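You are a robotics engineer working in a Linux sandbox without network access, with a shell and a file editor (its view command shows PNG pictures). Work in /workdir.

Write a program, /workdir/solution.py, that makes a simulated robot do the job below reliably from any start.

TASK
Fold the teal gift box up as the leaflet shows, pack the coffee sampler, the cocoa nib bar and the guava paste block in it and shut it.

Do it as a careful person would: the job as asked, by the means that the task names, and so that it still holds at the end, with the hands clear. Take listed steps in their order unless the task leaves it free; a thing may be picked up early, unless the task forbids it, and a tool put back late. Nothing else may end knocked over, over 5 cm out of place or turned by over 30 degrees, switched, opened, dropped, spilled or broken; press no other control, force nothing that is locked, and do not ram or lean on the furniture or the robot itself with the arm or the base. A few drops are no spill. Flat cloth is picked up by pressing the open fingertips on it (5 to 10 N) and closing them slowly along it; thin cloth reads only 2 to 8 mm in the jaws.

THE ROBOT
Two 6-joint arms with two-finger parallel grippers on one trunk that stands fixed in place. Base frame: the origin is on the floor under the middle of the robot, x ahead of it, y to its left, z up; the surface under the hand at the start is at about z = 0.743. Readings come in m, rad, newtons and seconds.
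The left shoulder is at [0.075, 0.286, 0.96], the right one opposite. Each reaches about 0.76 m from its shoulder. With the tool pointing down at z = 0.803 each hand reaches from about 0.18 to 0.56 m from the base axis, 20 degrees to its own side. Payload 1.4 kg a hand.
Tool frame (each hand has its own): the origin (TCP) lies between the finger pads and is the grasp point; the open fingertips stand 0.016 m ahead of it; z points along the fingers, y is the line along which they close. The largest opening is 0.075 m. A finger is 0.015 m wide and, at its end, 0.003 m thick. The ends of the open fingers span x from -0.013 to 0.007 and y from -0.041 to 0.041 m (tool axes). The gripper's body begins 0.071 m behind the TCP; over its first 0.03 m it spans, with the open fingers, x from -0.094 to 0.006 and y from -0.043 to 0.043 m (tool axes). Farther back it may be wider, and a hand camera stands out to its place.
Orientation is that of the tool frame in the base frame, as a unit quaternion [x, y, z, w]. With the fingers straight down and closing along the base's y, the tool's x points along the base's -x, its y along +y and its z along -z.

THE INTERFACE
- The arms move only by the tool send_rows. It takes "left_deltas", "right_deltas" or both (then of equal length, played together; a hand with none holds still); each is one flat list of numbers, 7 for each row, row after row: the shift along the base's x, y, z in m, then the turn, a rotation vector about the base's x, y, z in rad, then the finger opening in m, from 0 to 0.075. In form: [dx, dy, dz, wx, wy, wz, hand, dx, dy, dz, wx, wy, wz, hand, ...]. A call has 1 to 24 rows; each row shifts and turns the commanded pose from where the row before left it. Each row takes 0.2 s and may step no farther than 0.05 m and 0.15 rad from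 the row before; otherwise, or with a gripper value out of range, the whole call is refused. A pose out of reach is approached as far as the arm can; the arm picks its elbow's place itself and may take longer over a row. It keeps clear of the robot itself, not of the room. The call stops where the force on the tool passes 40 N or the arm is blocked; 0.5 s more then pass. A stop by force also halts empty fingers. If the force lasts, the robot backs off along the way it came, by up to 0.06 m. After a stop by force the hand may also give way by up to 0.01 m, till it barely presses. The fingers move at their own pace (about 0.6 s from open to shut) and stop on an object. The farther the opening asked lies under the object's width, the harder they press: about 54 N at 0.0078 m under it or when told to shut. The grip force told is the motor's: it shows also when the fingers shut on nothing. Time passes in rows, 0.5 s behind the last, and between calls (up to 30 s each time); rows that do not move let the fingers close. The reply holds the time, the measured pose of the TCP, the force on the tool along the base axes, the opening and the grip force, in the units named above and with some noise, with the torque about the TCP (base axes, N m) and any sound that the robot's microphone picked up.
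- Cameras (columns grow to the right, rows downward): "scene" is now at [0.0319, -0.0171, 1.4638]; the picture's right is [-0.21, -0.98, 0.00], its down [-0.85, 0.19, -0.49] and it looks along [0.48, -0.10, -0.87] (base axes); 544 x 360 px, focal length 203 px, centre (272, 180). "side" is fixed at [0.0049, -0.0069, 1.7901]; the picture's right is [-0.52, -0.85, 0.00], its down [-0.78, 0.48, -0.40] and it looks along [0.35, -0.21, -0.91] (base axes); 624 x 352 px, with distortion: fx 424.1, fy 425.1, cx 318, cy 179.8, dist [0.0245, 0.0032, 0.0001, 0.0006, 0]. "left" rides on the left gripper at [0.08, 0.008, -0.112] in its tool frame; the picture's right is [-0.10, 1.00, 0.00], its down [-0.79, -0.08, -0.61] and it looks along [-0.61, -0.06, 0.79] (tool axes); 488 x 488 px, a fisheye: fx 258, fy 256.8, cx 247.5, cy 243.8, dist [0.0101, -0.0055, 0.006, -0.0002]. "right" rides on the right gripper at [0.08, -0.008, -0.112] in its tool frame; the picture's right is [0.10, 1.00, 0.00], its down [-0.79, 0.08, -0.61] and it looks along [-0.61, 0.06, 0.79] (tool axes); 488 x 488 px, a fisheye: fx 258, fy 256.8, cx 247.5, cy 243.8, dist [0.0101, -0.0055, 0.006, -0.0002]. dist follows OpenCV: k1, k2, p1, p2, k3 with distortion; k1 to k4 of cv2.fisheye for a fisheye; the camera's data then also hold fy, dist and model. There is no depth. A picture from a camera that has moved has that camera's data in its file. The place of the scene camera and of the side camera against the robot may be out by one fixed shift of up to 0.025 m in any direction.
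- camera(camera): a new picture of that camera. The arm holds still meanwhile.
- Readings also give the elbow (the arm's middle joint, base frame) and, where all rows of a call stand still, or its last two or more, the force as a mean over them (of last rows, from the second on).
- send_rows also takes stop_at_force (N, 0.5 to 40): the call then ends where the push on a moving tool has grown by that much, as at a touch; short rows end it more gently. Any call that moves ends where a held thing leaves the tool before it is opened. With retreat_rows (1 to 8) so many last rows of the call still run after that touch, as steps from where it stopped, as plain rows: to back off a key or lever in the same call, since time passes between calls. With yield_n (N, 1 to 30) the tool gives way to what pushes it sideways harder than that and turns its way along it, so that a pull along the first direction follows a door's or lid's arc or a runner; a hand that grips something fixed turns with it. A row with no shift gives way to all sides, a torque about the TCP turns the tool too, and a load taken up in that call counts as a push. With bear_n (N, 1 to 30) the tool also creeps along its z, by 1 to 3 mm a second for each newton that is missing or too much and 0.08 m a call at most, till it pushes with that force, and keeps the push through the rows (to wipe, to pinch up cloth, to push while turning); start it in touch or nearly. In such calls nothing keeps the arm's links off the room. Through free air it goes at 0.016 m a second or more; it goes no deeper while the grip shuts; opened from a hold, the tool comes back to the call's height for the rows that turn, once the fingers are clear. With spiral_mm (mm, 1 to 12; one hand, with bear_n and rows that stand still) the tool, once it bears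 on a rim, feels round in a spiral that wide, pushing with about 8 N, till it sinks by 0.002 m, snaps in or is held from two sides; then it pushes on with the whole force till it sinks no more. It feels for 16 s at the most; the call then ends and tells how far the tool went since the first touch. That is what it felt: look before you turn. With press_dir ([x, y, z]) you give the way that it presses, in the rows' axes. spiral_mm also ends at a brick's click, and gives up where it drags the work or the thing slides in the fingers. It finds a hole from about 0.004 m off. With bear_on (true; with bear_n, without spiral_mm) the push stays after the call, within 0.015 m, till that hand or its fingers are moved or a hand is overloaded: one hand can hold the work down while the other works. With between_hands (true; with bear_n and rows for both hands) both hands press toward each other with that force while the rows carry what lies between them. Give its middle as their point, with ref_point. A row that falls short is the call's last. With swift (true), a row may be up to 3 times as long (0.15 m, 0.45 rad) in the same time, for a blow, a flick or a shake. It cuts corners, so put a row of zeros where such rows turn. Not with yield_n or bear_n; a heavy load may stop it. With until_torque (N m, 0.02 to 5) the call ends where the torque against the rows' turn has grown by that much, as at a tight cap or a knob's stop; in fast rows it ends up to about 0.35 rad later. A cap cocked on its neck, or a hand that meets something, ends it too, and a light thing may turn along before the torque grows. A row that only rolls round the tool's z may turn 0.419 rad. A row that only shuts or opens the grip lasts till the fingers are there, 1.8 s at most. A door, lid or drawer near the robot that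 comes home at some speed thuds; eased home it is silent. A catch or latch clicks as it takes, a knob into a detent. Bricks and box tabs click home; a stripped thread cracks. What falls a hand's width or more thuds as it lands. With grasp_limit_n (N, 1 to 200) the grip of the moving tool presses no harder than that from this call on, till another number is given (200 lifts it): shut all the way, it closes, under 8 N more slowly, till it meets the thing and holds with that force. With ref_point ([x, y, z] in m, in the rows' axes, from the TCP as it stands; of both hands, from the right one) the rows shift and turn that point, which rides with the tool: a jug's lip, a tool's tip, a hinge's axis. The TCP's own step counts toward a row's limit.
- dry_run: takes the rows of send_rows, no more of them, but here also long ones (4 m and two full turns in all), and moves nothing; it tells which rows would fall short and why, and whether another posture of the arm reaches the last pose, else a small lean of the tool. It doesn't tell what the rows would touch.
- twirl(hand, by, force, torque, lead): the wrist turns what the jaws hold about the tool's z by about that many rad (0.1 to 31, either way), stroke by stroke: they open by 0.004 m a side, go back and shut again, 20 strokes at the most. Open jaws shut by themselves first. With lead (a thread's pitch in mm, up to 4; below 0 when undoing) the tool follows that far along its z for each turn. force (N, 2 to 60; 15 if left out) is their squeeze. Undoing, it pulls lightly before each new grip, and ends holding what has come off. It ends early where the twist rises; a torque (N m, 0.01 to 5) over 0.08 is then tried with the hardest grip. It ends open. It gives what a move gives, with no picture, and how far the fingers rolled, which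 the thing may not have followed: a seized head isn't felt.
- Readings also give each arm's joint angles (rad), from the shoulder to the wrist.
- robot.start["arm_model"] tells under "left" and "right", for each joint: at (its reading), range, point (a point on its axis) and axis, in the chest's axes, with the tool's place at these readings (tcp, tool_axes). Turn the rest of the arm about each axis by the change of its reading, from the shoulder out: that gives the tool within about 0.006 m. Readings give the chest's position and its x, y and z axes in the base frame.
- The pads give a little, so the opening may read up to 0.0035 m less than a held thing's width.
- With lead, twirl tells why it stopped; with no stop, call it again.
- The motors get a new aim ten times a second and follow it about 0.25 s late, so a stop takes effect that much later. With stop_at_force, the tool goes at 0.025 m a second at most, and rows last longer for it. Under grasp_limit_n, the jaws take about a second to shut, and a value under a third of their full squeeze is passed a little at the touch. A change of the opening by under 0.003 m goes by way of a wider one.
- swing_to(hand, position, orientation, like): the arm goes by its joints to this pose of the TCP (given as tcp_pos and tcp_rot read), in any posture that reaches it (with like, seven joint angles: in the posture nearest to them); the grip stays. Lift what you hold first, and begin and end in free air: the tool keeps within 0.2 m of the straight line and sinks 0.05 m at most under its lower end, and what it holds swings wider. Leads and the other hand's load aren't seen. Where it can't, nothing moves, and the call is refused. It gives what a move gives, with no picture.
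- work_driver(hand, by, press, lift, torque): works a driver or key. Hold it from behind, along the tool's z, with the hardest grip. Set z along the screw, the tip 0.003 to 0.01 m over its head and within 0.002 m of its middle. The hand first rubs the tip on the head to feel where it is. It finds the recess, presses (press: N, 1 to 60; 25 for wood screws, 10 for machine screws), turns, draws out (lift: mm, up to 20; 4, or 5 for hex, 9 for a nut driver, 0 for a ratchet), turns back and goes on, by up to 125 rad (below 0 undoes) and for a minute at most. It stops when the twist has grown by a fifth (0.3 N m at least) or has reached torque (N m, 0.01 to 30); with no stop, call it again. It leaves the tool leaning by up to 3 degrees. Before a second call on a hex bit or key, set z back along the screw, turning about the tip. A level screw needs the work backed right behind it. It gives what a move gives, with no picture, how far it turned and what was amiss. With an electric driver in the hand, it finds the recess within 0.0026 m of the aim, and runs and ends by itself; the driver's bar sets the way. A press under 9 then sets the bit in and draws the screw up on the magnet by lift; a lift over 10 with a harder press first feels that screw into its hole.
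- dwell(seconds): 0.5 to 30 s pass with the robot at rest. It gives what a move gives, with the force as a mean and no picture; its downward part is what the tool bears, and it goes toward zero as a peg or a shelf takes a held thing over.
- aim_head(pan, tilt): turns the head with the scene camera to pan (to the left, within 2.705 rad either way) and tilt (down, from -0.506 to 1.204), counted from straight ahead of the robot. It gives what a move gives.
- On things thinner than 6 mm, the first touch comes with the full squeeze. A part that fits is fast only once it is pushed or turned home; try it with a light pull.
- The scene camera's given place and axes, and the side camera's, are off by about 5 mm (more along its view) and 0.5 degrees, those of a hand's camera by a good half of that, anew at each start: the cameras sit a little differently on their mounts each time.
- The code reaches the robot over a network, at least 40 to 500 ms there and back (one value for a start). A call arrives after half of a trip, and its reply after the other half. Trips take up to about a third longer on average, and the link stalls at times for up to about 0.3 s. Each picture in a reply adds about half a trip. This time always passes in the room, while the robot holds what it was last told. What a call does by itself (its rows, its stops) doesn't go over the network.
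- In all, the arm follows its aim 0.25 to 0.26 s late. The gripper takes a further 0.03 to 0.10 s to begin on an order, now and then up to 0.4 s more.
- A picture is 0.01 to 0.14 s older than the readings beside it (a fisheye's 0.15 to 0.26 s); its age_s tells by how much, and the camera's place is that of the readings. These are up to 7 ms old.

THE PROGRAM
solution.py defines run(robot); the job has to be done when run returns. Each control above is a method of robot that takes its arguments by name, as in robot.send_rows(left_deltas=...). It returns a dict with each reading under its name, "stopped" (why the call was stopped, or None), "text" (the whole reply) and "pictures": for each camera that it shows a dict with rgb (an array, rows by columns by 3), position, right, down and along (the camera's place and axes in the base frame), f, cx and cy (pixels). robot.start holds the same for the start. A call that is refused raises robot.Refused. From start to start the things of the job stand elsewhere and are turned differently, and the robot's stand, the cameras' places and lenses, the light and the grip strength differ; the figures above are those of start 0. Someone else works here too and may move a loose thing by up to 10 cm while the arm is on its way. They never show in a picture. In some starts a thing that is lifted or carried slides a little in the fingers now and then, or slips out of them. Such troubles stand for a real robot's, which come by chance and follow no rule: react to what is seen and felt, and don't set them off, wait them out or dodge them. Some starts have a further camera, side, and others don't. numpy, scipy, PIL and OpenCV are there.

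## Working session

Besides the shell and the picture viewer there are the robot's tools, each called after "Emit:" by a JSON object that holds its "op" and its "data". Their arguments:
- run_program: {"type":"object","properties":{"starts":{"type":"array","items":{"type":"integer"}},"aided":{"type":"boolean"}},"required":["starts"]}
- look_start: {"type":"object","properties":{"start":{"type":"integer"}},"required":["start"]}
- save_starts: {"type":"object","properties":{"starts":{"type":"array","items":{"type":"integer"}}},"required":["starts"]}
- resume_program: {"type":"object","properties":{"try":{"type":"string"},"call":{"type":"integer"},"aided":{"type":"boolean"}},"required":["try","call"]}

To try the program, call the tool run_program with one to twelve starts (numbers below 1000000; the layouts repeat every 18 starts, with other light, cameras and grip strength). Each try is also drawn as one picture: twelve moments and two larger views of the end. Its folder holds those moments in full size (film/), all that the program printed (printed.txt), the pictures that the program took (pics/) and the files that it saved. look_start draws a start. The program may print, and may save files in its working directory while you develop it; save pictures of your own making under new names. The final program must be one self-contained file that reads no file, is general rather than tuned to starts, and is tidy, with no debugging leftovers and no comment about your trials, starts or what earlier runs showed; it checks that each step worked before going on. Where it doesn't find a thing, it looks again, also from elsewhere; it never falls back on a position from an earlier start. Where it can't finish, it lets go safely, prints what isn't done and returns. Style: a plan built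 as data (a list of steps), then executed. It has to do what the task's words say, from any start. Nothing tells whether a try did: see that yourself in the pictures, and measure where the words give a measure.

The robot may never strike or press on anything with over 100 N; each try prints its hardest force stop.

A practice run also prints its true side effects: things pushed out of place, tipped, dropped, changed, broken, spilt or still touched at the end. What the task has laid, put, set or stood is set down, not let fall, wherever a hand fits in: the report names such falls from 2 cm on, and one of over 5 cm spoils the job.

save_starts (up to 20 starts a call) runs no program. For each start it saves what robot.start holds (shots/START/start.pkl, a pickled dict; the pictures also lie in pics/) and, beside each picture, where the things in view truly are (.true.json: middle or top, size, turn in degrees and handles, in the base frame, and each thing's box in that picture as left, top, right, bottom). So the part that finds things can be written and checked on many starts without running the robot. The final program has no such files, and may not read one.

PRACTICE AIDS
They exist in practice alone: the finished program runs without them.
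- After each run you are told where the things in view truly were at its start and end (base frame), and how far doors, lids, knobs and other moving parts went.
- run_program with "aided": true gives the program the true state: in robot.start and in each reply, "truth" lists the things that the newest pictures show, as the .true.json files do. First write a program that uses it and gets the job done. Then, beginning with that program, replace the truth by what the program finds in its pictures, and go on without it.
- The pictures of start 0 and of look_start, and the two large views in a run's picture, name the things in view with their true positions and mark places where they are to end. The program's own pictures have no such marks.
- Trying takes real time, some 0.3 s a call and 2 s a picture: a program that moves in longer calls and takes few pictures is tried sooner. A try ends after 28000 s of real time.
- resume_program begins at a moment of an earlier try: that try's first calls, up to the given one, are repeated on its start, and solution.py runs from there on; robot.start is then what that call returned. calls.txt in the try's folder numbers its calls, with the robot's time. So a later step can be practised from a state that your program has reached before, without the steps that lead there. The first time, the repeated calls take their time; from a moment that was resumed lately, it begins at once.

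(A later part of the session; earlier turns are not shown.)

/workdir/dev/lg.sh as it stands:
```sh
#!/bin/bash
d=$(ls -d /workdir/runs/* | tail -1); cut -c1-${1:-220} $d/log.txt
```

```bash
cd /workdir/dev; ./lg.sh 150 | sed 's/ [LR]IW=1[5-8]//g; s/ RLW=-10//; s/ [LR]FE=-5//g' | grep -v ' land '
```

```text
203 1:30 r[136  52  26] g0 F[ 2  6 -3] box[414  -3 -90] BW=80 FW=84 RBE=30
204 1:60 r[121  30  34] g0 F[ 1  6 -1] box[414  -3 -90] BW=80 FW=84 RBE=58
205 1:90 r[95 23 40] g0 F[ 1  5 -2] box[414  -3 -90] BW=80 FW=84 RBE=92
206 1:120 r[69 33 39] g0 F[ 0  5 -3] box[414  -3 -90] BW=78 FW=84 RBE=127
207 1:136 r[59 44 38] g0 F[ 4 -5  2] box[414  -3 -90] BW=74 FW=84 RBE=145
208 1:152 r[52 55 35] g0 F[ 5 -6  4] box[414  -3 -90] BW=71 FW=84 RBE=160
210 rest r[189  15  81] g0 F[-1  2 -4] box[414  -3 -90] BW=70 FW=84 RBE=96
212 -1:30 r[136 -52  22] g0 F[ 0 -6  2] box[414  -3 -90] BW=70 FW=85 RBE=96 RFE=14
213 -1:60 r[120 -31  32] g0 F[ 1 -6  0] box[414  -3 -90] BW=70 FW=87 RBE=96 RFE=54
214 -1:90 r[ 98 -24  33] g0 F[ 1 -6  1] box[414  -3 -90] BW=70 FW=87 RBE=96 RFE=90
215 -1:120 r[ 72 -27  27] g0 F[ 3 -5  2] box[414  -3 -90] BW=70 FW=80 RBE=96 RFE=125
216 -1:136 r[ 62 -37  24] g0 F[ 4 -6  2] box[414  -3 -90] BW=70 FW=78 RBE=96 RFE=146
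217 -1:152 r[ 55 -51  19] g0 F[ 3 -5  2] box[414  -3 -90] BW=70 FW=76 RBE=96 RFE=172
219 rest r[189 -15  80] g0 F[-3 -2 -3] box[414  -3 -90] BW=70 FW=76 RBE=96 RFE=103
225 look earsr  box[414  -3 -90] RFE=103
== state earsr at call 225 t=598
229 1:30 l[136  50  23] g0 F[-2 10 -5] box[411  -3 -91] BW=70 FW=76 LBE=27 RBE=96 RFE=110
230 1:60 l[119  30  32] g0 F[-1  5 -2] box[410  -3 -91] BW=71 FW=76 LBE=57 RBE=96 RFE=110
231 1:90 l[95 21 37] g0 F[-1  5 -1] box[410  -3 -91] BW=71 FW=76 LBE=90 RBE=96 RFE=110
232 1:120 l[69 30 35] g0 F[ 0  3 -2] box[410  -3 -91] BW=70 FW=76 LBE=125 RBE=96 RFE=110
233 1:136 l[58 41 34] g0 F[0 1 0] box[410  -3 -91] BW=66 FW=76 LBE=145 RBE=96 RFE=110
234 1:152 l[52 51 29] g0 F[-5 -7  3] box[410  -3 -91] BW=66 FW=76 LBE=161 RBE=96 RFE=110
236 rest l[189  15  78] g0 F[ 1 -1 -3] box[410  -3 -91] BW=66 FW=76 LBE=97 RBE=96 RFE=110
238 -1:30 l[135 -54  20] g0 F[ 0 -4  1] box[411  -3 -91] BW=66 FW=77 LBE=97 LFE=20 RBE=96 RFE=111
239 -1:60 l[120 -29  31] g0 F[ 0 -4  1] box[411  -3 -91] BW=66 FW=78 LBE=97 LFE=60 RBE=96 RFE=112
240 -1:90 l[ 96 -24  33] g0 F[-3 -7  3] box[411  -3 -91] BW=66 FW=78 LBE=97 LFE=89 RBE=96 RFE=112
241 -1:120 l[ 71 -29  26] g0 F[-2  1  1] box[411  -3 -91] BW=66 FW=78 LBE=97 LFE=122 RBE=96 RFE=112
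242 -1:136 l[ 61 -39  22] g0 F[-2 -5  3] box[411  -3 -91] BW=66 FW=78 LBE=97 LFE=141 RBE=96 RFE=112
243 -1:152 l[ 55 -53  17] g0 F[-3 -6  3] box[411  -3 -91] BW=66 FW=78 LBE=97 LFE=167 RBE=96 RFE=112
245 rest l[190 -16  78] g0 F[ 1  2 -4] box[411  -3 -91] BW=66 FW=78 LBE=97 LFE=100 RBE=96 RFE=112
251 look earsl  box[409  -3 -92] LBE=97 LFE=100 RFE=103
== state earsl at call 251 t=680
254 under r[213  -6   9] g0 F[ 3 -2  0] box[408  -3 -92] BW=66 FW=76 LBE=97 LFE=102 RFE=103 RIW=20 RWT=2
255 roll1 r[188  -4  67] g0 F[ 3  3 -3] box[408  -3 -92] BW=66 FW=76 LBE=97 LFE=102 RBE=96 RFE=103 RIW=29 ROW=22 RWT=7
256 roll2 r[129  -5 104] g0 F[ 3 -3 -3] box[408  -3 -92] BW=66 FW=76 LBE=97 LFE=102 RBE=96 RFE=103 RIW=30 ROW=58 RWT=8
257 roll3 r[67 -7 93] g0 F[ 5 -4  2] box[408  -3 -92] BW=66 FW=76 LBE=97 LFE=102 RBE=102 RFE=113 RIW=35 ROW=95 RWT=11
258 roll4 r[49 -6 71] g62 F[ 3 -3  4] box[408  -3 -92] BW=65 FW=75 LBE=97 LFE=100 RBE=111 RFE=128 RIW=54 ROW=98 RWT=35
259 roll5 r[52 -5 65] g52 F[ 4 -6 13] box[408  -3 -92] BW=65 FW=74 LBE=97 LFE=100 RBE=108 RFE=124 RIW=75 ROW=97 RWT=25
260 roll6 r[54 -5 64] g36 F[-1 -5 21] box[408  -3 -91] BW=65 FW=74 LBE=97 LFE=100 RBE=108 RFE=122 RIW=82 ROW=97 RWT=19
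261 roll7 r[59 -4 65] g31 F[ 3 -7 24] box[409  -3 -91] BW=65 FW=73 LBE=97 LFE=100 RBE=106 RFE=117 RIW=99 ROW=97 RWT=3
262 click r[60 -4 64] g30 F[ 4 -8 27] box[409  -3 -91] BW=65 FW=73 LBE=97 LFE=100 RBE=106 RFE=116 RIW=101 ROW=97
263 rest r[ 78 -35 104] g30 F[-2  3 -2] box[408  -3 -92] BW=65 FW=73 LBE=97 LFE=100 RBE=95 RFE=103 RIW=63 ROW=67 RWT=15
269 look rollr  box[408   1 -93] LBE=97 LFE=100 RFE=103 RIW=54 ROW=54 RWT=14
== state rollr at call 269 t=718
  !270 t=723 the right forearm leant on something, up to 4 N
272 under l[212  -6   5] g0 F[-4  4 -3] box[411  -2 -92] BW=85 FW=85 lid=-4 RBE=148 RFE=103 RIW=87 ROW=84 RWT=21
273 roll1 l[187  -6  64] g0 F[-2  0 -2] box[410  -3 -92] BW=86 FW=85 LIW=31 LOW=19 LWT=7 lid=-5 RBE=148 RFE=103 RIW=87 ROW=84 RWT=21
274 roll2 l[123  -8 103] g0 F[-1  4 -2] box[416 -44 -88] BW=81 FW=85 LBE=96 LFE=100 LOW=11 RBE=96 RFE=103 ROW=56
275 roll3 l[ 62 -11  88] g0 F[-2 -4  0] box[416 -44 -88] BW=81 FW=85 LBE=96 LFE=100 LOW=11 RBE=96 RFE=103 ROW=56
276 roll4 l[ 59 -15  58] g62 F[1 4 1] box[416 -44 -88] BW=81 FW=85 LBE=96 LFE=100 LOW=11 RBE=96 RFE=103 ROW=56
277 roll5 l[ 70 -16  35] g52 F[-2  0  2] box[416 -44 -88] BW=81 FW=85 LBE=96 LFE=100 LOW=11 RBE=96 RFE=103 RIW=64 ROW=56
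278 roll6 l[75 -9 28] g34 F[1 0 3] box[416 -44 -88] BW=81 FW=85 LBE=96 LFE=100 LOW=11 RBE=96 RFE=103 RIW=64 ROW=56
279 roll7 l[83 -7 23] g17 F[ 0 -2  2] box[416 -44 -88] BW=81 FW=85 LBE=96 LFE=100 LOW=11 RBE=96 RFE=103 RIW=64 ROW=56
280 click l[94 -6 20] g0 F[1 1 2] box[416 -44 -88] BW=81 FW=85 LBE=96 LFE=100 LOW=11 RBE=96 RFE=103 RIW=64 ROW=56
281 rest l[ 77 -40  98] g30 F[ 0  2 -3] box[416 -44 -88] BW=81 FW=85 LBE=96 LFE=100 LOW=10 RBE=96 RFE=103 RIW=64 ROW=56
287 look rolll  box[416 -44 -88] LBE=96 LFE=100 LOW=10 RFE=103 RIW=54 ROW=54 RWT=14
== state rolll at call 287 t=756
end t= 756.3
```

```bash
cd /workdir; ls; ls dev src; wc -l src/*.py dev/*.py; cat src/a_core.py
```

```text
__pycache__
dev
geo.py
pics
runs
shots
solution.py
src
start0
summ.py
dev:
calib.py
cam.py
dbg.py
e1.py
e10.py
e11.py
e12.py
e13.py
e14.py
e15.py
e16.py
e17.py
e18.py
e19.py
e2.py
e20.py
e21.py
e22.py
e23.py
e24.py
e3.py
e4.py
e5.py
e6.py
e7.py
e8.py
e9.py
env.py
fing.py
fitk.py
flat.py
fr.py
kin.py
lg.sh
lib0.py
lib1.py
lib2.py
mk.sh
rect.py
rep.py
s1.py
s2.py
s3.py
sets.pkl
sim.sh
stub.py
t1.py
t2.py
t3.py
top.py
v.py

src:
a_core.py
b_see.py
c_job.py
d_steps.py
   245 src/a_core.py
   206 src/b_see.py
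    60 src/c_job.py
    21 src/d_steps.py
    29 dev/calib.py
    22 dev/cam.py
    65 dev/dbg.py
    26 dev/e1.py
    38 dev/e10.py
    37 dev/e11.py
    10 dev/e12.py
    22 dev/e13.py
    25 dev/e14.py
    27 dev/e15.py
    19 dev/e16.py
    12 dev/e17.py
    19 dev/e18.py
    23 dev/e19.py
    21 dev/e2.py
    35 dev/e20.py
    16 dev/e21.py
    12 dev/e22.py
     6 dev/e23.py
    27 dev/e24.py
    19 dev/e3.py
    25 dev/e4.py
    28 dev/e5.py
    35 dev/e6.py
    33 dev/e7.py
    22 dev/e8.py
    22 dev/e9.py
     7 dev/env.py
    24 dev/fing.py
    24 dev/fitk.py
    53 dev/flat.py
    14 dev/fr.py
    35 dev/kin.py
    50 dev/lib0.py
    87 dev/lib1.py
   101 dev/lib2.py
    20 dev/rect.py
   175 dev/rep.py
    50 dev/s1.py
    56 dev/s2.py
    77 dev/s3.py
    28 dev/stub.py
    15 dev/t1.py
    34 dev/t2.py
    21 dev/t3.py
    12 dev/top.py
    27 dev/v.py
  2117 total
from collections import namedtuple

import cv2
import numpy as np
from scipy.ndimage import map_coordinates
from scipy.spatial.transform import Rotation

# Lengths are in mm and the angles of poses and creases in degrees, except inside the arm model.
HANDS = ('left', 'right')
SIDE = {'left': -1, 'right': 1}
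OTHER = {'left': 'right', 'right': 'left'}
TABLE = 743.0


class Trouble(Exception):
    """A step did not work out."""


# ---------------------------------------------------------------- rotations

def turn(w):
    return cv2.Rodrigues(np.asarray(w, float))[0]


def turn_of(R):
    return Rotation.from_matrix(R).as_rotvec()


def rot_x(deg):
    return turn([np.radians(deg), 0, 0])


def rot_y(deg):
    return turn([0, np.radians(deg), 0])


def rot_z(deg):
    return turn([0, 0, np.radians(deg)])


def wrap(deg):
    return (deg + 180) % 360 - 180


def sin(deg):
    return np.sin(np.radians(deg))


def cos(deg):
    return np.cos(np.radians(deg))


# ---------------------------------------------------------------- the arms

DOWN = np.diag([-1.0, 1, -1])
FLANGE = np.array([[0, 0, 1.0], [0, 1, 0], [-1, 0, 0]])
UPPER_ARM, FOREARM, WRIST = 264.0, np.array([245.0, 0, 60]), 74.1
TCP = np.array([44, 0, 166.3])
LIMITS = np.array([[-2.58, 3.02], [-1.535, 2.059], [0.035, 3.054],
                   [-1.535, 1.535], [0.035, 3.106], [-2.059, 2.059]])
STIFFNESS = np.array([80, 80, 80, 10, 10, 10]) * 1e3      # N mm / rad
STICTION = np.array([4, 12, 9, 7, 7, 4]) * 1e-3           # rad


def arm_foot(hand):
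    return np.array([60, -300 * SIDE[hand], 960.0])


def forward(hand, q):
    """The tool's place and axes, and a point and the axis of each joint."""
    s, foot = SIDE[hand], arm_foot(hand)
    R1 = turn([0, 0, s * q[0]])
    shoulder = foot + 20 * R1[:, 0]
    R2 = R1 @ turn([0, q[1], 0])
    elbow = shoulder + UPPER_ARM * R2[:, 2]
    R3 = R2 @ turn([0, q[2] - np.pi / 2, 0])
    bend = elbow + R3 @ FOREARM
    R4 = R3 @ turn([0, q[3], 0])
    wrist = bend + WRIST * R4[:, 0]
    R5 = R4 @ turn([0, 0, -s * (q[4] - np.pi / 2)])
    R = R5 @ turn([s * q[5], 0, 0]) @ FLANGE
    points = np.array([foot, shoulder, elbow, bend, wrist, wrist])
    axes = np.array([[0, 0, s], R1[:, 1], R1[:, 1], R1[:, 1], -s * R4[:, 2], s * R5[:, 0]])
    return wrist + R @ TCP, R, points, axes


def inverse(hand, p, R):
    """Joint angles for a tool pose, and how far they are from the nearest limit."""
    s = SIDE[hand]
    wrist = p - R @ TCP - arm_foot(hand)
    bearing = np.arctan2(wrist[1], wrist[0])
    R1 = turn([0, 0, bearing])
    z = R1.T @ R[:, 2]
    swing = np.arcsin(np.clip(z[1], -1, 1))
    pitch = np.arctan2(-z[2], z[0])
    pitch += 2 * np.pi * (pitch < -1.5)
    u = np.hypot(wrist[0], wrist[1]) - 20 - WRIST * np.cos(pitch)
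    v = wrist[2] + WRIST * np.sin(pitch)
    fore = np.linalg.norm(FOREARM)
    c = (u * u + v * v - UPPER_ARM ** 2 - fore ** 2) / (2 * UPPER_ARM * fore)
    e = np.arccos(np.clip(c, -1, 1))
    q2 = np.arctan2(u, v) - np.arctan2(fore * np.sin(e), UPPER_ARM + fore * np.cos(e))
    q3 = e + np.arctan2(FOREARM[2], FOREARM[0])
    rest = (R1 @ turn([0, pitch, 0]) @ turn([0, 0, swing])).T @ R @ FLANGE.T
    q = np.array([s * bearing, q2, q3, pitch - q2 - q3 + np.pi / 2, np.pi / 2 - s * swing,
                  s * np.arctan2(rest[2, 1], rest[1, 1])])
    return q, min((q - LIMITS[:, 0]).min(), (LIMITS[:, 1] - q).min(), 3 * (1 - c))


def weight_torques(hand, q):
    """Rough torques (N m) of the arm's own weight about its joints."""
    p, R, points, axes = forward(hand, q)
    lumps = [((points[1] + points[2]) / 2, 1.0, 1), (points[2], 0.4, 1), ((points[2] + points[3]) / 2, 0.7, 2),
             (points[3], 0.4, 2), (points[4], 0.4, 3), (p - R @ [30, 0, 110], 0.7, 5)]
    return sum((np.cross(at - points, [0, 0, -9.81e-3 * kg]) * axes).sum(1) * (np.arange(6) <= last)
               for at, kg, last in lumps)


# The parts of an arm's error vector, with their usual values and spreads.
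ZEROS, SAG, FOOT_SHIFT, FOOT_TILT, EYE_SHIFT, EYE_TILT = (slice(a, b) for a, b in (
    (0, 6), (6, 9), (9, 12), (12, 15), (15, 18), (18, 21)))
SCALE = 21
ARM_USUAL = np.r_[[0] * 6, [0.0015] * 3, [0] * 3, 0, -0.01, 0, [0] * 6, -0.007]
ARM_SPREAD = np.r_[[0.012] * 3, 0.035, 0.035, 0.06, [0.001] * 3, [6] * 3, [0.008] * 3, [2.5] * 3, [0.005] * 3, 0.004]


def joint_errors(errors, torques):
    return errors[ZEROS] + np.r_[0, errors[SAG] * torques[1:4], 0, 0]


def true_pose(hand, q, errors, torques):
    p, R = forward(hand, q + joint_errors(errors, torques))[:2]
    tilt, foot = turn(errors[FOOT_TILT]), arm_foot(hand)
    return tilt @ (p - foot) * (1 + errors[SCALE]) + foot + errors[FOOT_SHIFT], tilt @ R


def joints_for(hand, p, R, errors):
    """The joint readings at which the tool truly has this pose, and their margin to the limits."""
    tilt, foot = turn(errors[FOOT_TILT]), arm_foot(hand)
    q, margin = inverse(hand, tilt.T @ (p - foot - errors[FOOT_SHIFT]) / (1 + errors[SCALE]) + foot, tilt.T @ R)
    q = q - joint_errors(errors, weight_torques(hand, q))
    return q, min(margin + 0.05, (q - LIMITS[:, 0]).min(), (LIMITS[:, 1] - q).min())


# A waypoint: the TCP's place and axes, the opening, the force to exert and its point in tool axes.
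Way = namedtuple('Way', 'p R grip push point', defaults=(np.zeros(3), np.zeros(3)))


def fingertip(opening, finger):
    """A fingertip in tool axes; finger is +1 or -1 along the tool's y, or 0 for the middle."""
    return np.array([-2.5, finger * opening / 2, 16])


class Arms:
    """Moves the hands through waypoints, allowing for the arms' errors, stiction and softness."""

    def __init__(self, robot):
        self.robot = robot
        self.reply = dict(robot.start)
        self.errors = {h: ARM_USUAL for h in HANDS}
        self.sent, self.joints, self.slack, self.way = {}, {}, {}, {}
        self.trim = {h: np.zeros(3) for h in HANDS}
        for h in HANDS:
            self.restart(h, min(self.opening(h), 75))

    def reading(self, hand):
        return (np.array(self.reply[hand + '_tcp_pos']) * 1e3,
                Rotation.from_quat(self.reply[hand + '_tcp_rot']).as_matrix())

    def opening(self, hand):
        return self.reply[hand + '_grip_width'] * 1e3

    def pose(self, hand):
        q = inverse(hand, *self.reading(hand))[0]
        return true_pose(hand, q, self.errors[hand], weight_torques(hand, q))

    def restart(self, hand, grip):
        self.sent[hand] = self.reading(hand)
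        self.joints[hand] = inverse(hand, *self.sent[hand])[0]
        self.slack[hand] = np.zeros(6)
        self.way[hand] = Way(*self.pose(hand), grip)

    def reaches(self, hand, way, margin=0.03):
        return joints_for(hand, way.p, way.R, self.errors[hand])[1] > margin

    def rows(self, hand, ways):
        (p, R), rows = self.sent[hand], []
        for way in ways:
            self.trim[hand] *= np.exp(-np.linalg.norm(way.p - self.way[hand].p) / 150)
            self.way[hand] = way
            q = joints_for(hand, way.p + self.trim[hand], way.R, self.errors[hand])[0]
            self.slack[hand] = np.clip(self.slack[hand] + 10 * (q - self.joints[hand]), -STICTION, STICTION)
            self.joints[hand] = q
            tcp, axes_now, points, axes = forward(hand, q)
            give = np.cross(axes, tcp + axes_now @ way.point - points) @ way.push / STIFFNESS
            aim = np.clip(q + self.slack[hand] + give, LIMITS[:, 0] + 0.01, LIMITS[:, 1] - 0.01)
            p_next, R_next = forward(hand, aim)[:2]
            shift, spin = p_next - p, turn_of(R_next @ R.T)
            share = min(1, 49 / (np.linalg.norm(shift) + 1e-9), 0.149 / (np.linalg.norm(spin) + 1e-9))
            rows += [*(shift * share / 1e3), *(spin * share), np.clip(way.grip, 0, 75) / 1e3]
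            p, R = p + shift * share, turn(spin * share) @ R
        self.sent[hand] = (p, R)
        return [float(x) for x in rows]

    def move(self, paths, step=30, **options):
        """Plays {hand: waypoints}, the hands' n-th waypoints together."""
        dense = {h: [self.way[h]] for h in paths}
        for i in range(max(map(len, paths.values()))):
            ends = {h: (dense[h][-1], path[min(i, len(path) - 1)]) for h, path in paths.items()}
            n = 1 + int(max(max(np.linalg.norm(b.p - a.p) / step, np.linalg.norm(turn_of(b.R @ a.R.T)) / min(0.11, step / 150),
                                np.linalg.norm(b.push - a.push) / 8) for a, b in ends.values()))
            for h, (a, b) in ends.items():
                spin = turn_of(b.R @ a.R.T)
                dense[h] += [Way(a.p + (b.p - a.p) * t, turn(spin * t) @ a.R, b.grip,
                                 a.push + (b.push - a.push) * t, a.point + (b.point - a.point) * t)
                             for t in np.arange(1, n + 1) / n]
        for h in paths:
            if not all(self.reaches(h, way, -0.02) for way in dense[h][1:]):
                raise Trouble(f'the {h} hand cannot reach')
        for i in range(1, len(dense[h]), 24):
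            rows = {h + '_deltas': self.rows(h, dense[h][i:i + 24]) for h in paths}
            self.reply = self.robot.send_rows(**rows, **options)
            short = [h for h in paths if h + ' hand out of reach' in self.reply['text']]
            if self.reply['stopped'] or short:
                for h in HANDS if self.reply['stopped'] else short:
                    self.restart(h, self.way[h].grip)
                raise Trouble(self.reply['stopped'] or f'the {short[0]} hand fell short')

    def miss(self, hand, way):
        """From where a waypoint's fingertip is to where it should be."""
        p, R = self.pose(hand)
        return way.p + way.R @ way.point - p - R @ way.point

    def settle(self, *hands, within=1.5):
        """Aims further until the hands have got to their last waypoints."""
        for _ in range(3):
            misses = {h: self.miss(h, self.way[h]) for h in hands}
            if max(map(np.linalg.norm, misses.values())) < within:
                break
            for h in hands:
                self.trim[h] = np.clip(self.trim[h] + misses[h], -15, 15)
            self.move({h: [self.way[h]] for h in hands})

    def wait(self, seconds):
        self.reply = self.robot.dwell(seconds=seconds)
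```

```bash
cd /workdir; cat src/b_see.py
```

```text
# ---------------------------------------------------------------- cameras

class View:
    """A picture with the place and axes of its camera."""

    def __init__(self, data):
        self.lens = {key: data.get(key) for key in ('f', 'fy', 'cx', 'cy', 'dist', 'model')}
        self.at = np.array(data['position']) * 1e3
        self.axes = np.array([data['right'], data['down'], data['along']], float).T
        self.rgb = cv2.GaussianBlur(np.asarray(data['rgb'], np.float32), (0, 0), 0.7)
        red, green, blue = self.rgb.transpose(2, 0, 1)
        self.teal = (np.minimum(green, blue) - red) / (red + green + blue + 30)

    def project(self, points, at=None, axes=None):
        q = (points - (self.at if at is None else at)) @ (self.axes if axes is None else axes)
        lens = self.lens
        if lens['model'] == 'fisheye':
            r = np.hypot(q[..., 0], q[..., 1]) + 1e-9
            angle = np.arctan2(r, q[..., 2])
            bounded = np.minimum(angle, 1.6) ** 2
            xy = q[..., :2] * (angle * np.polyval([*lens['dist'][::-1], 1], bounded) / r)[..., None]
        else:
            xy = q[..., :2] / np.maximum(q[..., 2:], 1)
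        return xy * [lens['f'], lens['fy'] or lens['f']] + [lens['cx'], lens['cy']]

    def sample(self, image, pixels):
        return map_coordinates(image, [pixels[..., 1], pixels[..., 0]], order=1, cval=0)


# ---------------------------------------------------------------- the blank

# The box's frame: the origin is on the table under the middle of the base, X runs to the right,
# Y towards the lid and Z up. This is the right half of the flat blank's outline.
HALF_OUTLINE = [(0, -115.5), (7, -118.5), (10, -125.3), (94, -125.3), (94, -124), (126, -122), (150, -107.5),
                (150, -67), (147, -64), (147, -62.5), (162, -62.5), (162, -58.7), (230, -56), (230, 56),
                (162, 58.7), (162, 62.5), (147, 62.5), (147, 64), (150, 67), (150, 107.5), (126, 122), (94, 124),
                (90, 128.5), (99, 131.5), (110, 137.5), (120, 147), (128, 157), (141, 179), (141, 219),
                (86.5, 238.5), (86.5, 245), (81, 246), (81, 286), (78.5, 295), (72, 301.5), (63, 304), (0, 304)]
OUTLINE = np.array(HALF_OUTLINE + [(-x, y) for x, y in HALF_OUTLINE[-2:0:-1]], float)


def oblong(x0, x1, y0, y1):
    return [(x0, y0), (x1, y0), (x1, y1), (x0, y1)]


def make_panels():
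    """Each panel's parent, a point and the axis of its crease, and its outline in the flat blank."""
    tuck = [(81, 247), (81, 286), (78.5, 295), (72, 301.5), (63, 304)]
    ear = [(96, 64), (147, 64), (150, 67), (150, 107.5), (126, 122), (96, 124)]
    wing = [(88, 128.5), (99, 131.5), (110, 137.5), (120, 147), (128, 157), (141, 179), (141, 219), (88, 238)]
    panels = {'base': (None, None, None, oblong(-97, 97, -60.5, 60.5)),
              'front': ('base', (0, -61.5), (-1, 0, 0), oblong(-94, 94, -125.3, -62.5)),
              'back': ('base', (0, 61.5), (1, 0, 0), oblong(-94, 94, 62.5, 125.6)),
              'lid': ('back', (0, 126.6), (1, 0, 0), oblong(-86.3, 86.3, 127.6, 245.1)),
              'tuck': ('lid', (0, 246.1), (1, 0, 0), tuck + [(-x, y) for x, y in tuck[::-1]])}
    for hand, s in SIDE.items():
        for name, parent, crease, outline in (
                ('front ear', 'front', 95, [(x, -y) for x, y in ear[::-1]]), ('back ear', 'back', 95, ear),
                ('wing', 'lid', 87.2, wing), ('outer', 'base', 98.1, oblong(99, 162.2, -62.5, 62.5)),
                ('top', f'{hand} outer', 163.2, oblong(164, 169.2, -58.7, 58.7)),
                ('inner', f'{hand} top', 170, [(171, -58.7), (230, -56), (230, 56), (171, 58.7)])):
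            panels[f'{hand} {name}'] = (parent, (s * crease, 0), (0, -s, 0), [(s * x, y) for x, y in outline[::s]])
    return panels


PANELS = make_panels()


def folded(folds):
    """For each panel, the turn and the shift that take its flat points (Z = 0 in the card's middle) to the box's frame."""
    frames = {'base': (np.eye(3), np.array([0, 0, 1.5]))}
    for name, (parent, crease, axis, _) in list(PANELS.items())[1:]:
        (R, t), bend = frames[parent], turn(np.radians(folds.get(name, 0)) * np.array(axis))
        frames[name] = (R @ bend, t + R @ (np.eye(3) - bend) @ [*crease, 0])
    return frames


def edge_points(polygon, step=4):
    """Points along an anticlockwise polygon's sides, and the outward normal at each."""
    points, normals = [], []
    for a, b in zip(polygon, np.roll(polygon, -1, 0)):
        length = np.linalg.norm(b - a)
        n = int(length / step) if length >= 6 else 0
        points += [a + (b - a) * (i + 0.5) / n for i in range(n)]
        normals += [np.array([b[1] - a[1], a[0] - b[0]]) / length] * n
    return np.array(points), np.array(normals)


def frame(place):
    """Origin and axes of a frame on the table, given as x, y and turn."""
    return np.array([place[0], place[1], TABLE]), rot_z(place[2])


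def search_blank(view):
    """The flat blank's rough place, from matching its shape to the table as seen from above."""
    cell, size = 6, 55
    x, y = np.meshgrid(np.arange(-200, 1000, cell), np.arange(-700, 700, cell))
    teal = view.sample(view.teal, view.project(np.stack([x, y, np.full_like(x, TABLE)], -1)))
    votes = (teal > 0.08).astype(np.float32) - (teal < -0.06)
    best = (-np.inf, None)
    for yaw in range(-180, 180, 3):
        shape = np.zeros((2 * size + 1,) * 2, np.float32)
        cv2.fillPoly(shape, [np.int32(np.round(OUTLINE @ rot_z(yaw)[:2, :2].T / cell + size))], 1)
        shape = 2 * shape - cv2.dilate(shape, np.ones((9, 9)))
        match = cv2.matchTemplate(votes, shape, cv2.TM_CCORR) / np.abs(shape).sum()
        i, j = np.unravel_index(match.argmax(), match.shape)
        if match[i, j] > best[0]:
            best = (match[i, j], np.array([x[i + size, j + size], y[i + size, j + size], yaw], float))
    return best


def teal_edges(view, pixels, normals, reach):
    """How far along each normal the nearest change from teal to wood lies, and where there is one."""
    offsets = np.arange(-reach - 3, reach + 3.01, 0.5)
    v = view.sample(view.teal, pixels[:, None] + offsets[:, None] * normals[:, None])
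    drop = np.where((v[:, :-12] > 0.07) & (v[:, 12:] < -0.05), v[:, 4:-8] - v[:, 8:-4], 0)
    k = drop.argmax(1)
    window = v[np.arange(len(k))[:, None], k[:, None] + np.arange(13)]
    share = np.clip((window - window[:, -1:]) / (window[:, :1] - window[:, -1:] + 1e-6), 0, 1)
    return offsets[k] + share[:, 1:].sum(1) * 0.5 + 0.25, drop.max(1) > 0.06


def fit_camera(view, at, axes, spread, reaches):
    """The camera's shift and tilt against the flat blank, their covariance and the count of edge points that fit."""
    points, outward = edge_points(OUTLINE)
    points, outward = np.c_[points, np.full(len(points), 3)], np.c_[outward, np.zeros(len(points))]
    prior, change = np.linalg.inv(spread), np.zeros(6)

    def project(d, what=points):
        return view.project(what, at + d[:3], turn(d[3:]) @ axes)

    for reach in reaches:
        pixels = project(change)
        along = project(change, points + np.cross([0, 0, 1], outward)) - pixels
        normals = along[:, ::-1] * [1, -1] / (np.linalg.norm(along, axis=1)[:, None] + 1e-9)
        normals *= np.sign(((project(change, points + outward) - pixels) * normals).sum(1))[:, None]
        miss, seen = teal_edges(view, pixels, normals, reach)
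        slope = np.stack([((project(change + d) - pixels) * normals).sum(1) / 1e-4 for d in np.eye(6) * 1e-4], 1)
        miss, slope, step = miss[seen], slope[seen], np.zeros(6)
        for _ in range(6):
            weight = 0.4 / (1 + ((miss - slope @ step) / max(reach / 4, 0.6)) ** 2) ** 2
            information = slope.T @ (slope * weight[:, None]) + prior
            step = np.linalg.solve(information, slope.T @ (weight * miss) - prior @ change)
        change = change + step
    good = np.abs(miss - slope @ step) < 1
    return change, np.linalg.inv(information), good.sum(), good.mean() if len(good) else 0


class Sight:
    """Keeps the box's place and the errors of the arms and cameras, as one Kalman filter."""

    PART = {'box': slice(0, 3), 'scene': slice(3, 9), 'left': slice(9, 31), 'right': slice(31, 53)}
    JITTER = np.diag([1.0] * 3 + [0.004] * 3) ** 2

    def __init__(self, arms):
        self.arms = arms
        self.state = np.r_[np.zeros(9), ARM_USUAL, ARM_USUAL]
        self.spread = np.diag(np.r_[1, 1, 1, [13] * 3, [0.008] * 3, ARM_SPREAD, ARM_SPREAD]) ** 2
        self.place = self.state[self.PART['box']]
        self.folds = dict.fromkeys(list(PANELS)[1:], 0.0)
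        arms.errors = {h: self.state[self.PART[h]] for h in HANDS}

    def take(self, camera):
        """A new view, and a function that gives its camera's true pose for a state."""
        view = View(self.arms.robot.camera(camera=camera)['pictures'][camera])
        at, axes, part = view.at, view.axes, self.PART[camera]
        if camera == 'scene':
            def pose(state):
                return at + state[part][:3], turn(state[part][3:]) @ axes
        else:
            p, R = self.arms.reading(camera)
            q = inverse(camera, p, R)[0]
            torques = weight_torques(camera, q)

            def pose(state):
                e = state[part]
                p_true, R_true = true_pose(camera, q, e, torques)
                return p_true + R_true @ (R.T @ (at - p) + e[EYE_SHIFT]), R_true @ turn(e[EYE_TILT]) @ R.T @ axes
        view.at, view.axes = pose(self.state)
        return view, pose

    def box_moved(self, mm, deg):
        self.spread[:3] = self.spread[:, :3] = 0
        self.spread[:3, :3] = np.diag([mm, mm, deg]) ** 2

    def learn(self, view, pose):
        """Improves the state from a view of the flat blank. False if the view doesn't fit."""
        def in_box(state):
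            (origin, B), (at, axes) = frame(state[:3]), pose(state)
            return B.T @ (at - origin), B.T @ axes

        at, axes = in_box(self.state)
        nudged = [in_box(self.state + d) for d in np.eye(len(self.state)) * 1e-4]
        H = np.array([np.r_[p - at, turn_of(R @ axes.T)] for p, R in nudged]).T / 1e-4
        expected = H @ self.spread @ H.T + self.JITTER
        change, left, count, share = fit_camera(view, at, axes, expected, (35, 25, 15, 8, 5, 3, 3))
        gain = self.spread @ H.T @ np.linalg.inv(expected)
        self.note = (count, round(share, 2), change[:3].round(1), np.degrees(change[3:]).round(1))
        if count < 40 or share < 0.6:
            return False
        self.state += gain @ change
        self.spread -= gain @ (expected - left) @ gain.T
        view.at, view.axes = pose(self.state)
        return True
```

```bash
cd /workdir; cat src/c_job.py src/d_steps.py; cat dev/dbg.py; cat dev/mk.sh dev/lg.sh dev/sim.sh
```

```text
# ---------------------------------------------------------------- the job

class Job:
    def __init__(self, robot):
        self.robot = robot
        self.arms = Arms(robot)
        self.sight = Sight(self.arms)

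    def way(self, hand, X, Y, Z, lean=0, roll=0, nod=0, yaw=0, gap=0, finger=0, push=(0, 0, 0), grip=None,
            place=None, floor=0):
        """A waypoint for a fingertip in the box's frame, with X counted towards the hand's own side.

        At roll 0 the fingers close along X, at roll 90 along Y; finger +1 is the outer or the far one.
        With lean the wrist goes to the hand's own side, with nod away from the lid.
        """
        s = SIDE[hand]
        origin, B = frame(self.sight.place if place is None else place)
        R = B @ rot_z(s * yaw) @ rot_x(nod) @ rot_y(s * lean) @ rot_z(90 + s * roll) @ DOWN
        point = fingertip(gap, -s * finger)
        p = origin + B @ [s * X, Y, Z] - R @ point
        lowest = p[2] + R[2] @ fingertip(0, 0) - np.abs(R[2, :2]) @ [6.5, gap / 2 + 2]
        p[2] += max(TABLE + floor - lowest, 0)
        return Way(p, R, gap if grip is None else grip, B @ np.multiply(push, [s, 1, 1]), point)

    def behind(self, hand, panel, spot, folds, force=0, off=4.5, **how):
        """A waypoint for a fingertip on the outer face of a panel, at a spot of the flat blank, pushing it."""
        mirror = np.array([SIDE[hand], 1, 1])
        R, t = folded({**self.sight.folds, **folds})[panel]
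        return self.way(hand, *(mirror * (R @ (mirror * [*spot, -off]) + t)), push=mirror * R[:, 2] * force, **how)

    def tip(self, hand, finger=0):
        """Where a fingertip is, in the terms of way()."""
        s = SIDE[hand]
        (origin, B), (p, R) = frame(self.sight.place), self.arms.pose(hand)
        return B.T @ (p + R @ fingertip(self.arms.opening(hand), -s * finger) - origin) * [s, 1, 1]

    def go(self, hand, *ways, **options):
        return self.arms.move({hand: ways}, **options)

    def both(self, *specs, **options):
        """Both hands through mirrored waypoints."""
        return self.arms.move({h: [self.way(h, *at, **how) for at, how in specs] for h in HANDS}, **options)

    def park(self):
        self.both(((290, 0, 200), dict(gap=75, place=(300, 0, -90))), step=45)

    def find_blank(self):
        self.robot.aim_head(pan=0, tilt=1.05)
        view, pose = self.sight.take('scene')
        match, self.sight.place[:] = search_blank(view)
        self.sight.box_moved(25, 4)
        self.sight.learn(view, pose)

    def calibrate(self, specs, place=None):
        for at, how in specs:
            self.both((at, dict(gap=75, place=place, **how)), step=45)
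            for h in HANDS:
                self.sight.learn(*self.sight.take(h))


def pinch_up(job, hand, X, Y, span, rise, hold=0, **how):
    """Starts a flat flap: one fingertip holds the card behind the crease, the other takes the flap's edge along."""
    def at(Z, press=0, share=0, gap=75, grip=75):
        tilt = {key: -np.sign(value) * 2.3 * (share == 0) + value * share for key, value in rise.items()}
        return job.way(hand, X, Y, Z, gap=gap, grip=grip, push=(0, 0, -press), floor=-9, **how, **tilt)

    job.go(hand, at(90), at(20))
    job.go(hand, at(9), step=10)
    job.arms.settle(hand)
    job.go(hand, at(-1), at(-1), at(3, 22), step=10)
    rep(job, 'land', hand, how['finger'])  #D
    job.go(hand, at(3, 22, 0, span, 0), at(3, 22, 0, span, 0), grasp_limit_n=15)
    rep(job, 'shut', hand, how['finger'])  #D
    job.go(hand, at(3, 22, 1, span, 0))
    rep(job, 'risen', hand, how['finger'])  #D
    if hold:
        job.arms.wait(hold)
    job.go(hand, at(4, 5, 1, span), at(6, 0, 0.9), at(12, 0, 0.5), at(50, 0, 0.3))
    rep(job, 'rest', hand, how['finger'])  #D


import pickle, base64, zlib, traceback
np.set_printoptions(precision=1, suppress=True, linewidth=220)
_LOG = []
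def log(*a):
    if not _LOG: _LOG.append(open('log.txt', 'w'))
    _LOG[0].write(' '.join(str(x) for x in a) + '\n'); _LOG[0].flush()
class Spy:
    def __init__(s, robot, n0=0):
        s.rb = robot; s.start = robot.start; s.Refused = robot.Refused; s.last = dict(robot.start); s.n = n0; s.k = 0; s.tag = ''; s.job = None; s.rec = []
    def __getattr__(s, name):
        def call(**k):
            s.n += 1
            r = getattr(s.rb, name)(**k); s.last = {**s.last, **r}
            if name == 'camera':
                s.k += 1; c = k['camera']; d = dict(s.last); d['pictures'] = {c: r['pictures'][c]}
                if s.job: d['state'] = s.job.sight.state.copy(); d['spread'] = s.job.sight.spread.copy(); d['folds'] = dict(getattr(s.job.sight, 'folds', {}))
                pickle.dump(d, open(f'shot{s.k:03d}_{s.tag}_{c}.pkl', 'wb'))
            else:
                note = [l[:110] for l in r['text'].split('\n') if l and not l.startswith(('time', 'left_', 'right_', 'chest', 'head', 'left joints', 'right joints', 'stops so far'))]
                if note: log(f"  !{s.n} t={s.last['time']:.0f}", *note)
            return r
        return call
def truth(j): return {t['name'].replace('teal gift box ', ''): t for t in j.robot.last.get('truth') or []}
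def true_place(j):
    b = truth(j).get('teal gift box'); return b and np.array([b['centre'][0] * 1e3, b['centre'][1] * 1e3, b['yaw']])
def rep(j, tag='', hand=None, finger=0):
    T = truth(j); b = T.get('teal gift box'); sh = lambda n: ''.join(w[0] for w in n.split()).upper() if ' ' in n else n
    pos = f"{hand[0]}{j.tip(hand, finger).round().astype(int)} g{j.arms.opening(hand):.0f} F{(frame(j.sight.place)[1].T @ j.robot.last[hand + '_force']).round().astype(int)}" if hand else ''
    log(f"{j.robot.n} {tag}", pos, b and f"box{true_place(j).astype(int)}" + (f" tilt{b['tilt']} z{b['centre'][2]}" if b['tilt'] else ''), ' '.join(f"{sh(n)}={t['now']:.0f}" for n, t in sorted(T.items()) if 'now' in t and abs(t['now']) > 1.5))
def gauge(j): j.gauge = j.sight.place - true_place(j); log('gauge', j.gauge)
def cheat(j):
    if true_place(j) is not None: j.sight.place[:] = true_place(j) + j.gauge
    for n, t in truth(j).items():
        k = n.replace(' wall top', ' top').replace(' wall', '').replace('lid wing', 'wing').replace(' flap', '')
        if k in j.sight.folds and 'now' in t: j.sight.folds[k] = t['now']
def look(j, tag):
    j.both(((150, -10, 170), dict(gap=75, lean=25, roll=80)), step=45)
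    for h in HANDS: snap(j, h, tag); cheat(j)
    j.both(((300, -20, 170), dict(gap=75, roll=30)), step=45); snap(j, 'scene', tag); cheat(j); rep(j, 'look ' + tag)
def snap(j, cam, tag): j.robot.tag = tag; j.robot.camera(camera=cam); j.robot.tag = ''
def save(j, name):
    a = j.arms; d = {k: v for k, v in j.__dict__.items() if k not in ('robot', 'arms', 'sight')}
    e = {k: v for k, v in j.sight.__dict__.items() if k not in ('arms', 'place')}
    st = dict(n=j.robot.n, job=d, sight=e, sent=a.sent, joints=a.joints, slack=a.slack, way={h: tuple(w) for h, w in a.way.items()}, reply={k: v for k, v in j.robot.last.items() if k != 'pictures'})
    pickle.dump(st, open(f'state_{name}.pkl', 'wb')); log(f'== state {name} at call {j.robot.n} t={j.robot.last["time"]:.0f}')
STATE = None
def begin(robot):
    spy = Spy(robot)
    st = STATE and pickle.loads(zlib.decompress(base64.b64decode(STATE)))
    if st: spy.start = {**st['reply'], **robot.start}; spy.last = dict(spy.start); spy.n = st['n']
    j = Job(spy); spy.job = j
    if st:
        j.__dict__.update(st['job']); j.sight.state[:] = st['sight'].pop('state'); j.sight.__dict__.update(st['sight']); a = j.arms
        a.sent, a.joints, a.slack, a.way = st['sent'], st['joints'], st['slack'], {h: Way(*w) for h, w in st['way'].items()}
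    return j
def run(robot):
    j = begin(robot)
    try: main(j)
    except Exception as e:
        log('EXC', repr(e)[:150], [f'{f.name}:{f.lineno}' for f in traceback.extract_tb(e.__traceback__)][1:])
        for h in HANDS: rep(j, 'exc', h, -1); log('   other finger', j.tip(h, 1)); snap(j, h, 'exc')
        snap(j, 'scene', 'exc')
    log('end t=', j.robot.last['time'])
#!/bin/bash
# mk.sh exp.py [RUN STATE]
cd /workdir/dev; cat ../src/[a-e]_*.py dbg.py s1.py s2.py s3.py $1 > ../solution.py
[ -n "$2" ] && python3 -c "
import base64,zlib,glob,pickle
b=open(glob.glob('/workdir/runs/$2*/state_$3.pkl')[0],'rb').read(); print('call',pickle.loads(b)['n'])
open('../solution.py','a').write('\nSTATE=%r\n'%base64.b64encode(zlib.compress(b)))"
python3 -m py_compile ../solution.py
#!/bin/bash
d=$(ls -d /workdir/runs/* | tail -1); cut -c1-${1:-220} $d/log.txt
#!/bin/bash
python3 rep.py | sed -E 's/ ?LIW=1[123] LWT=1[123]//; s/ ?[lr]F.:base=[0-9]+//g; s/ F\[[^]]*\]//' | grep -v '^ *$'
```

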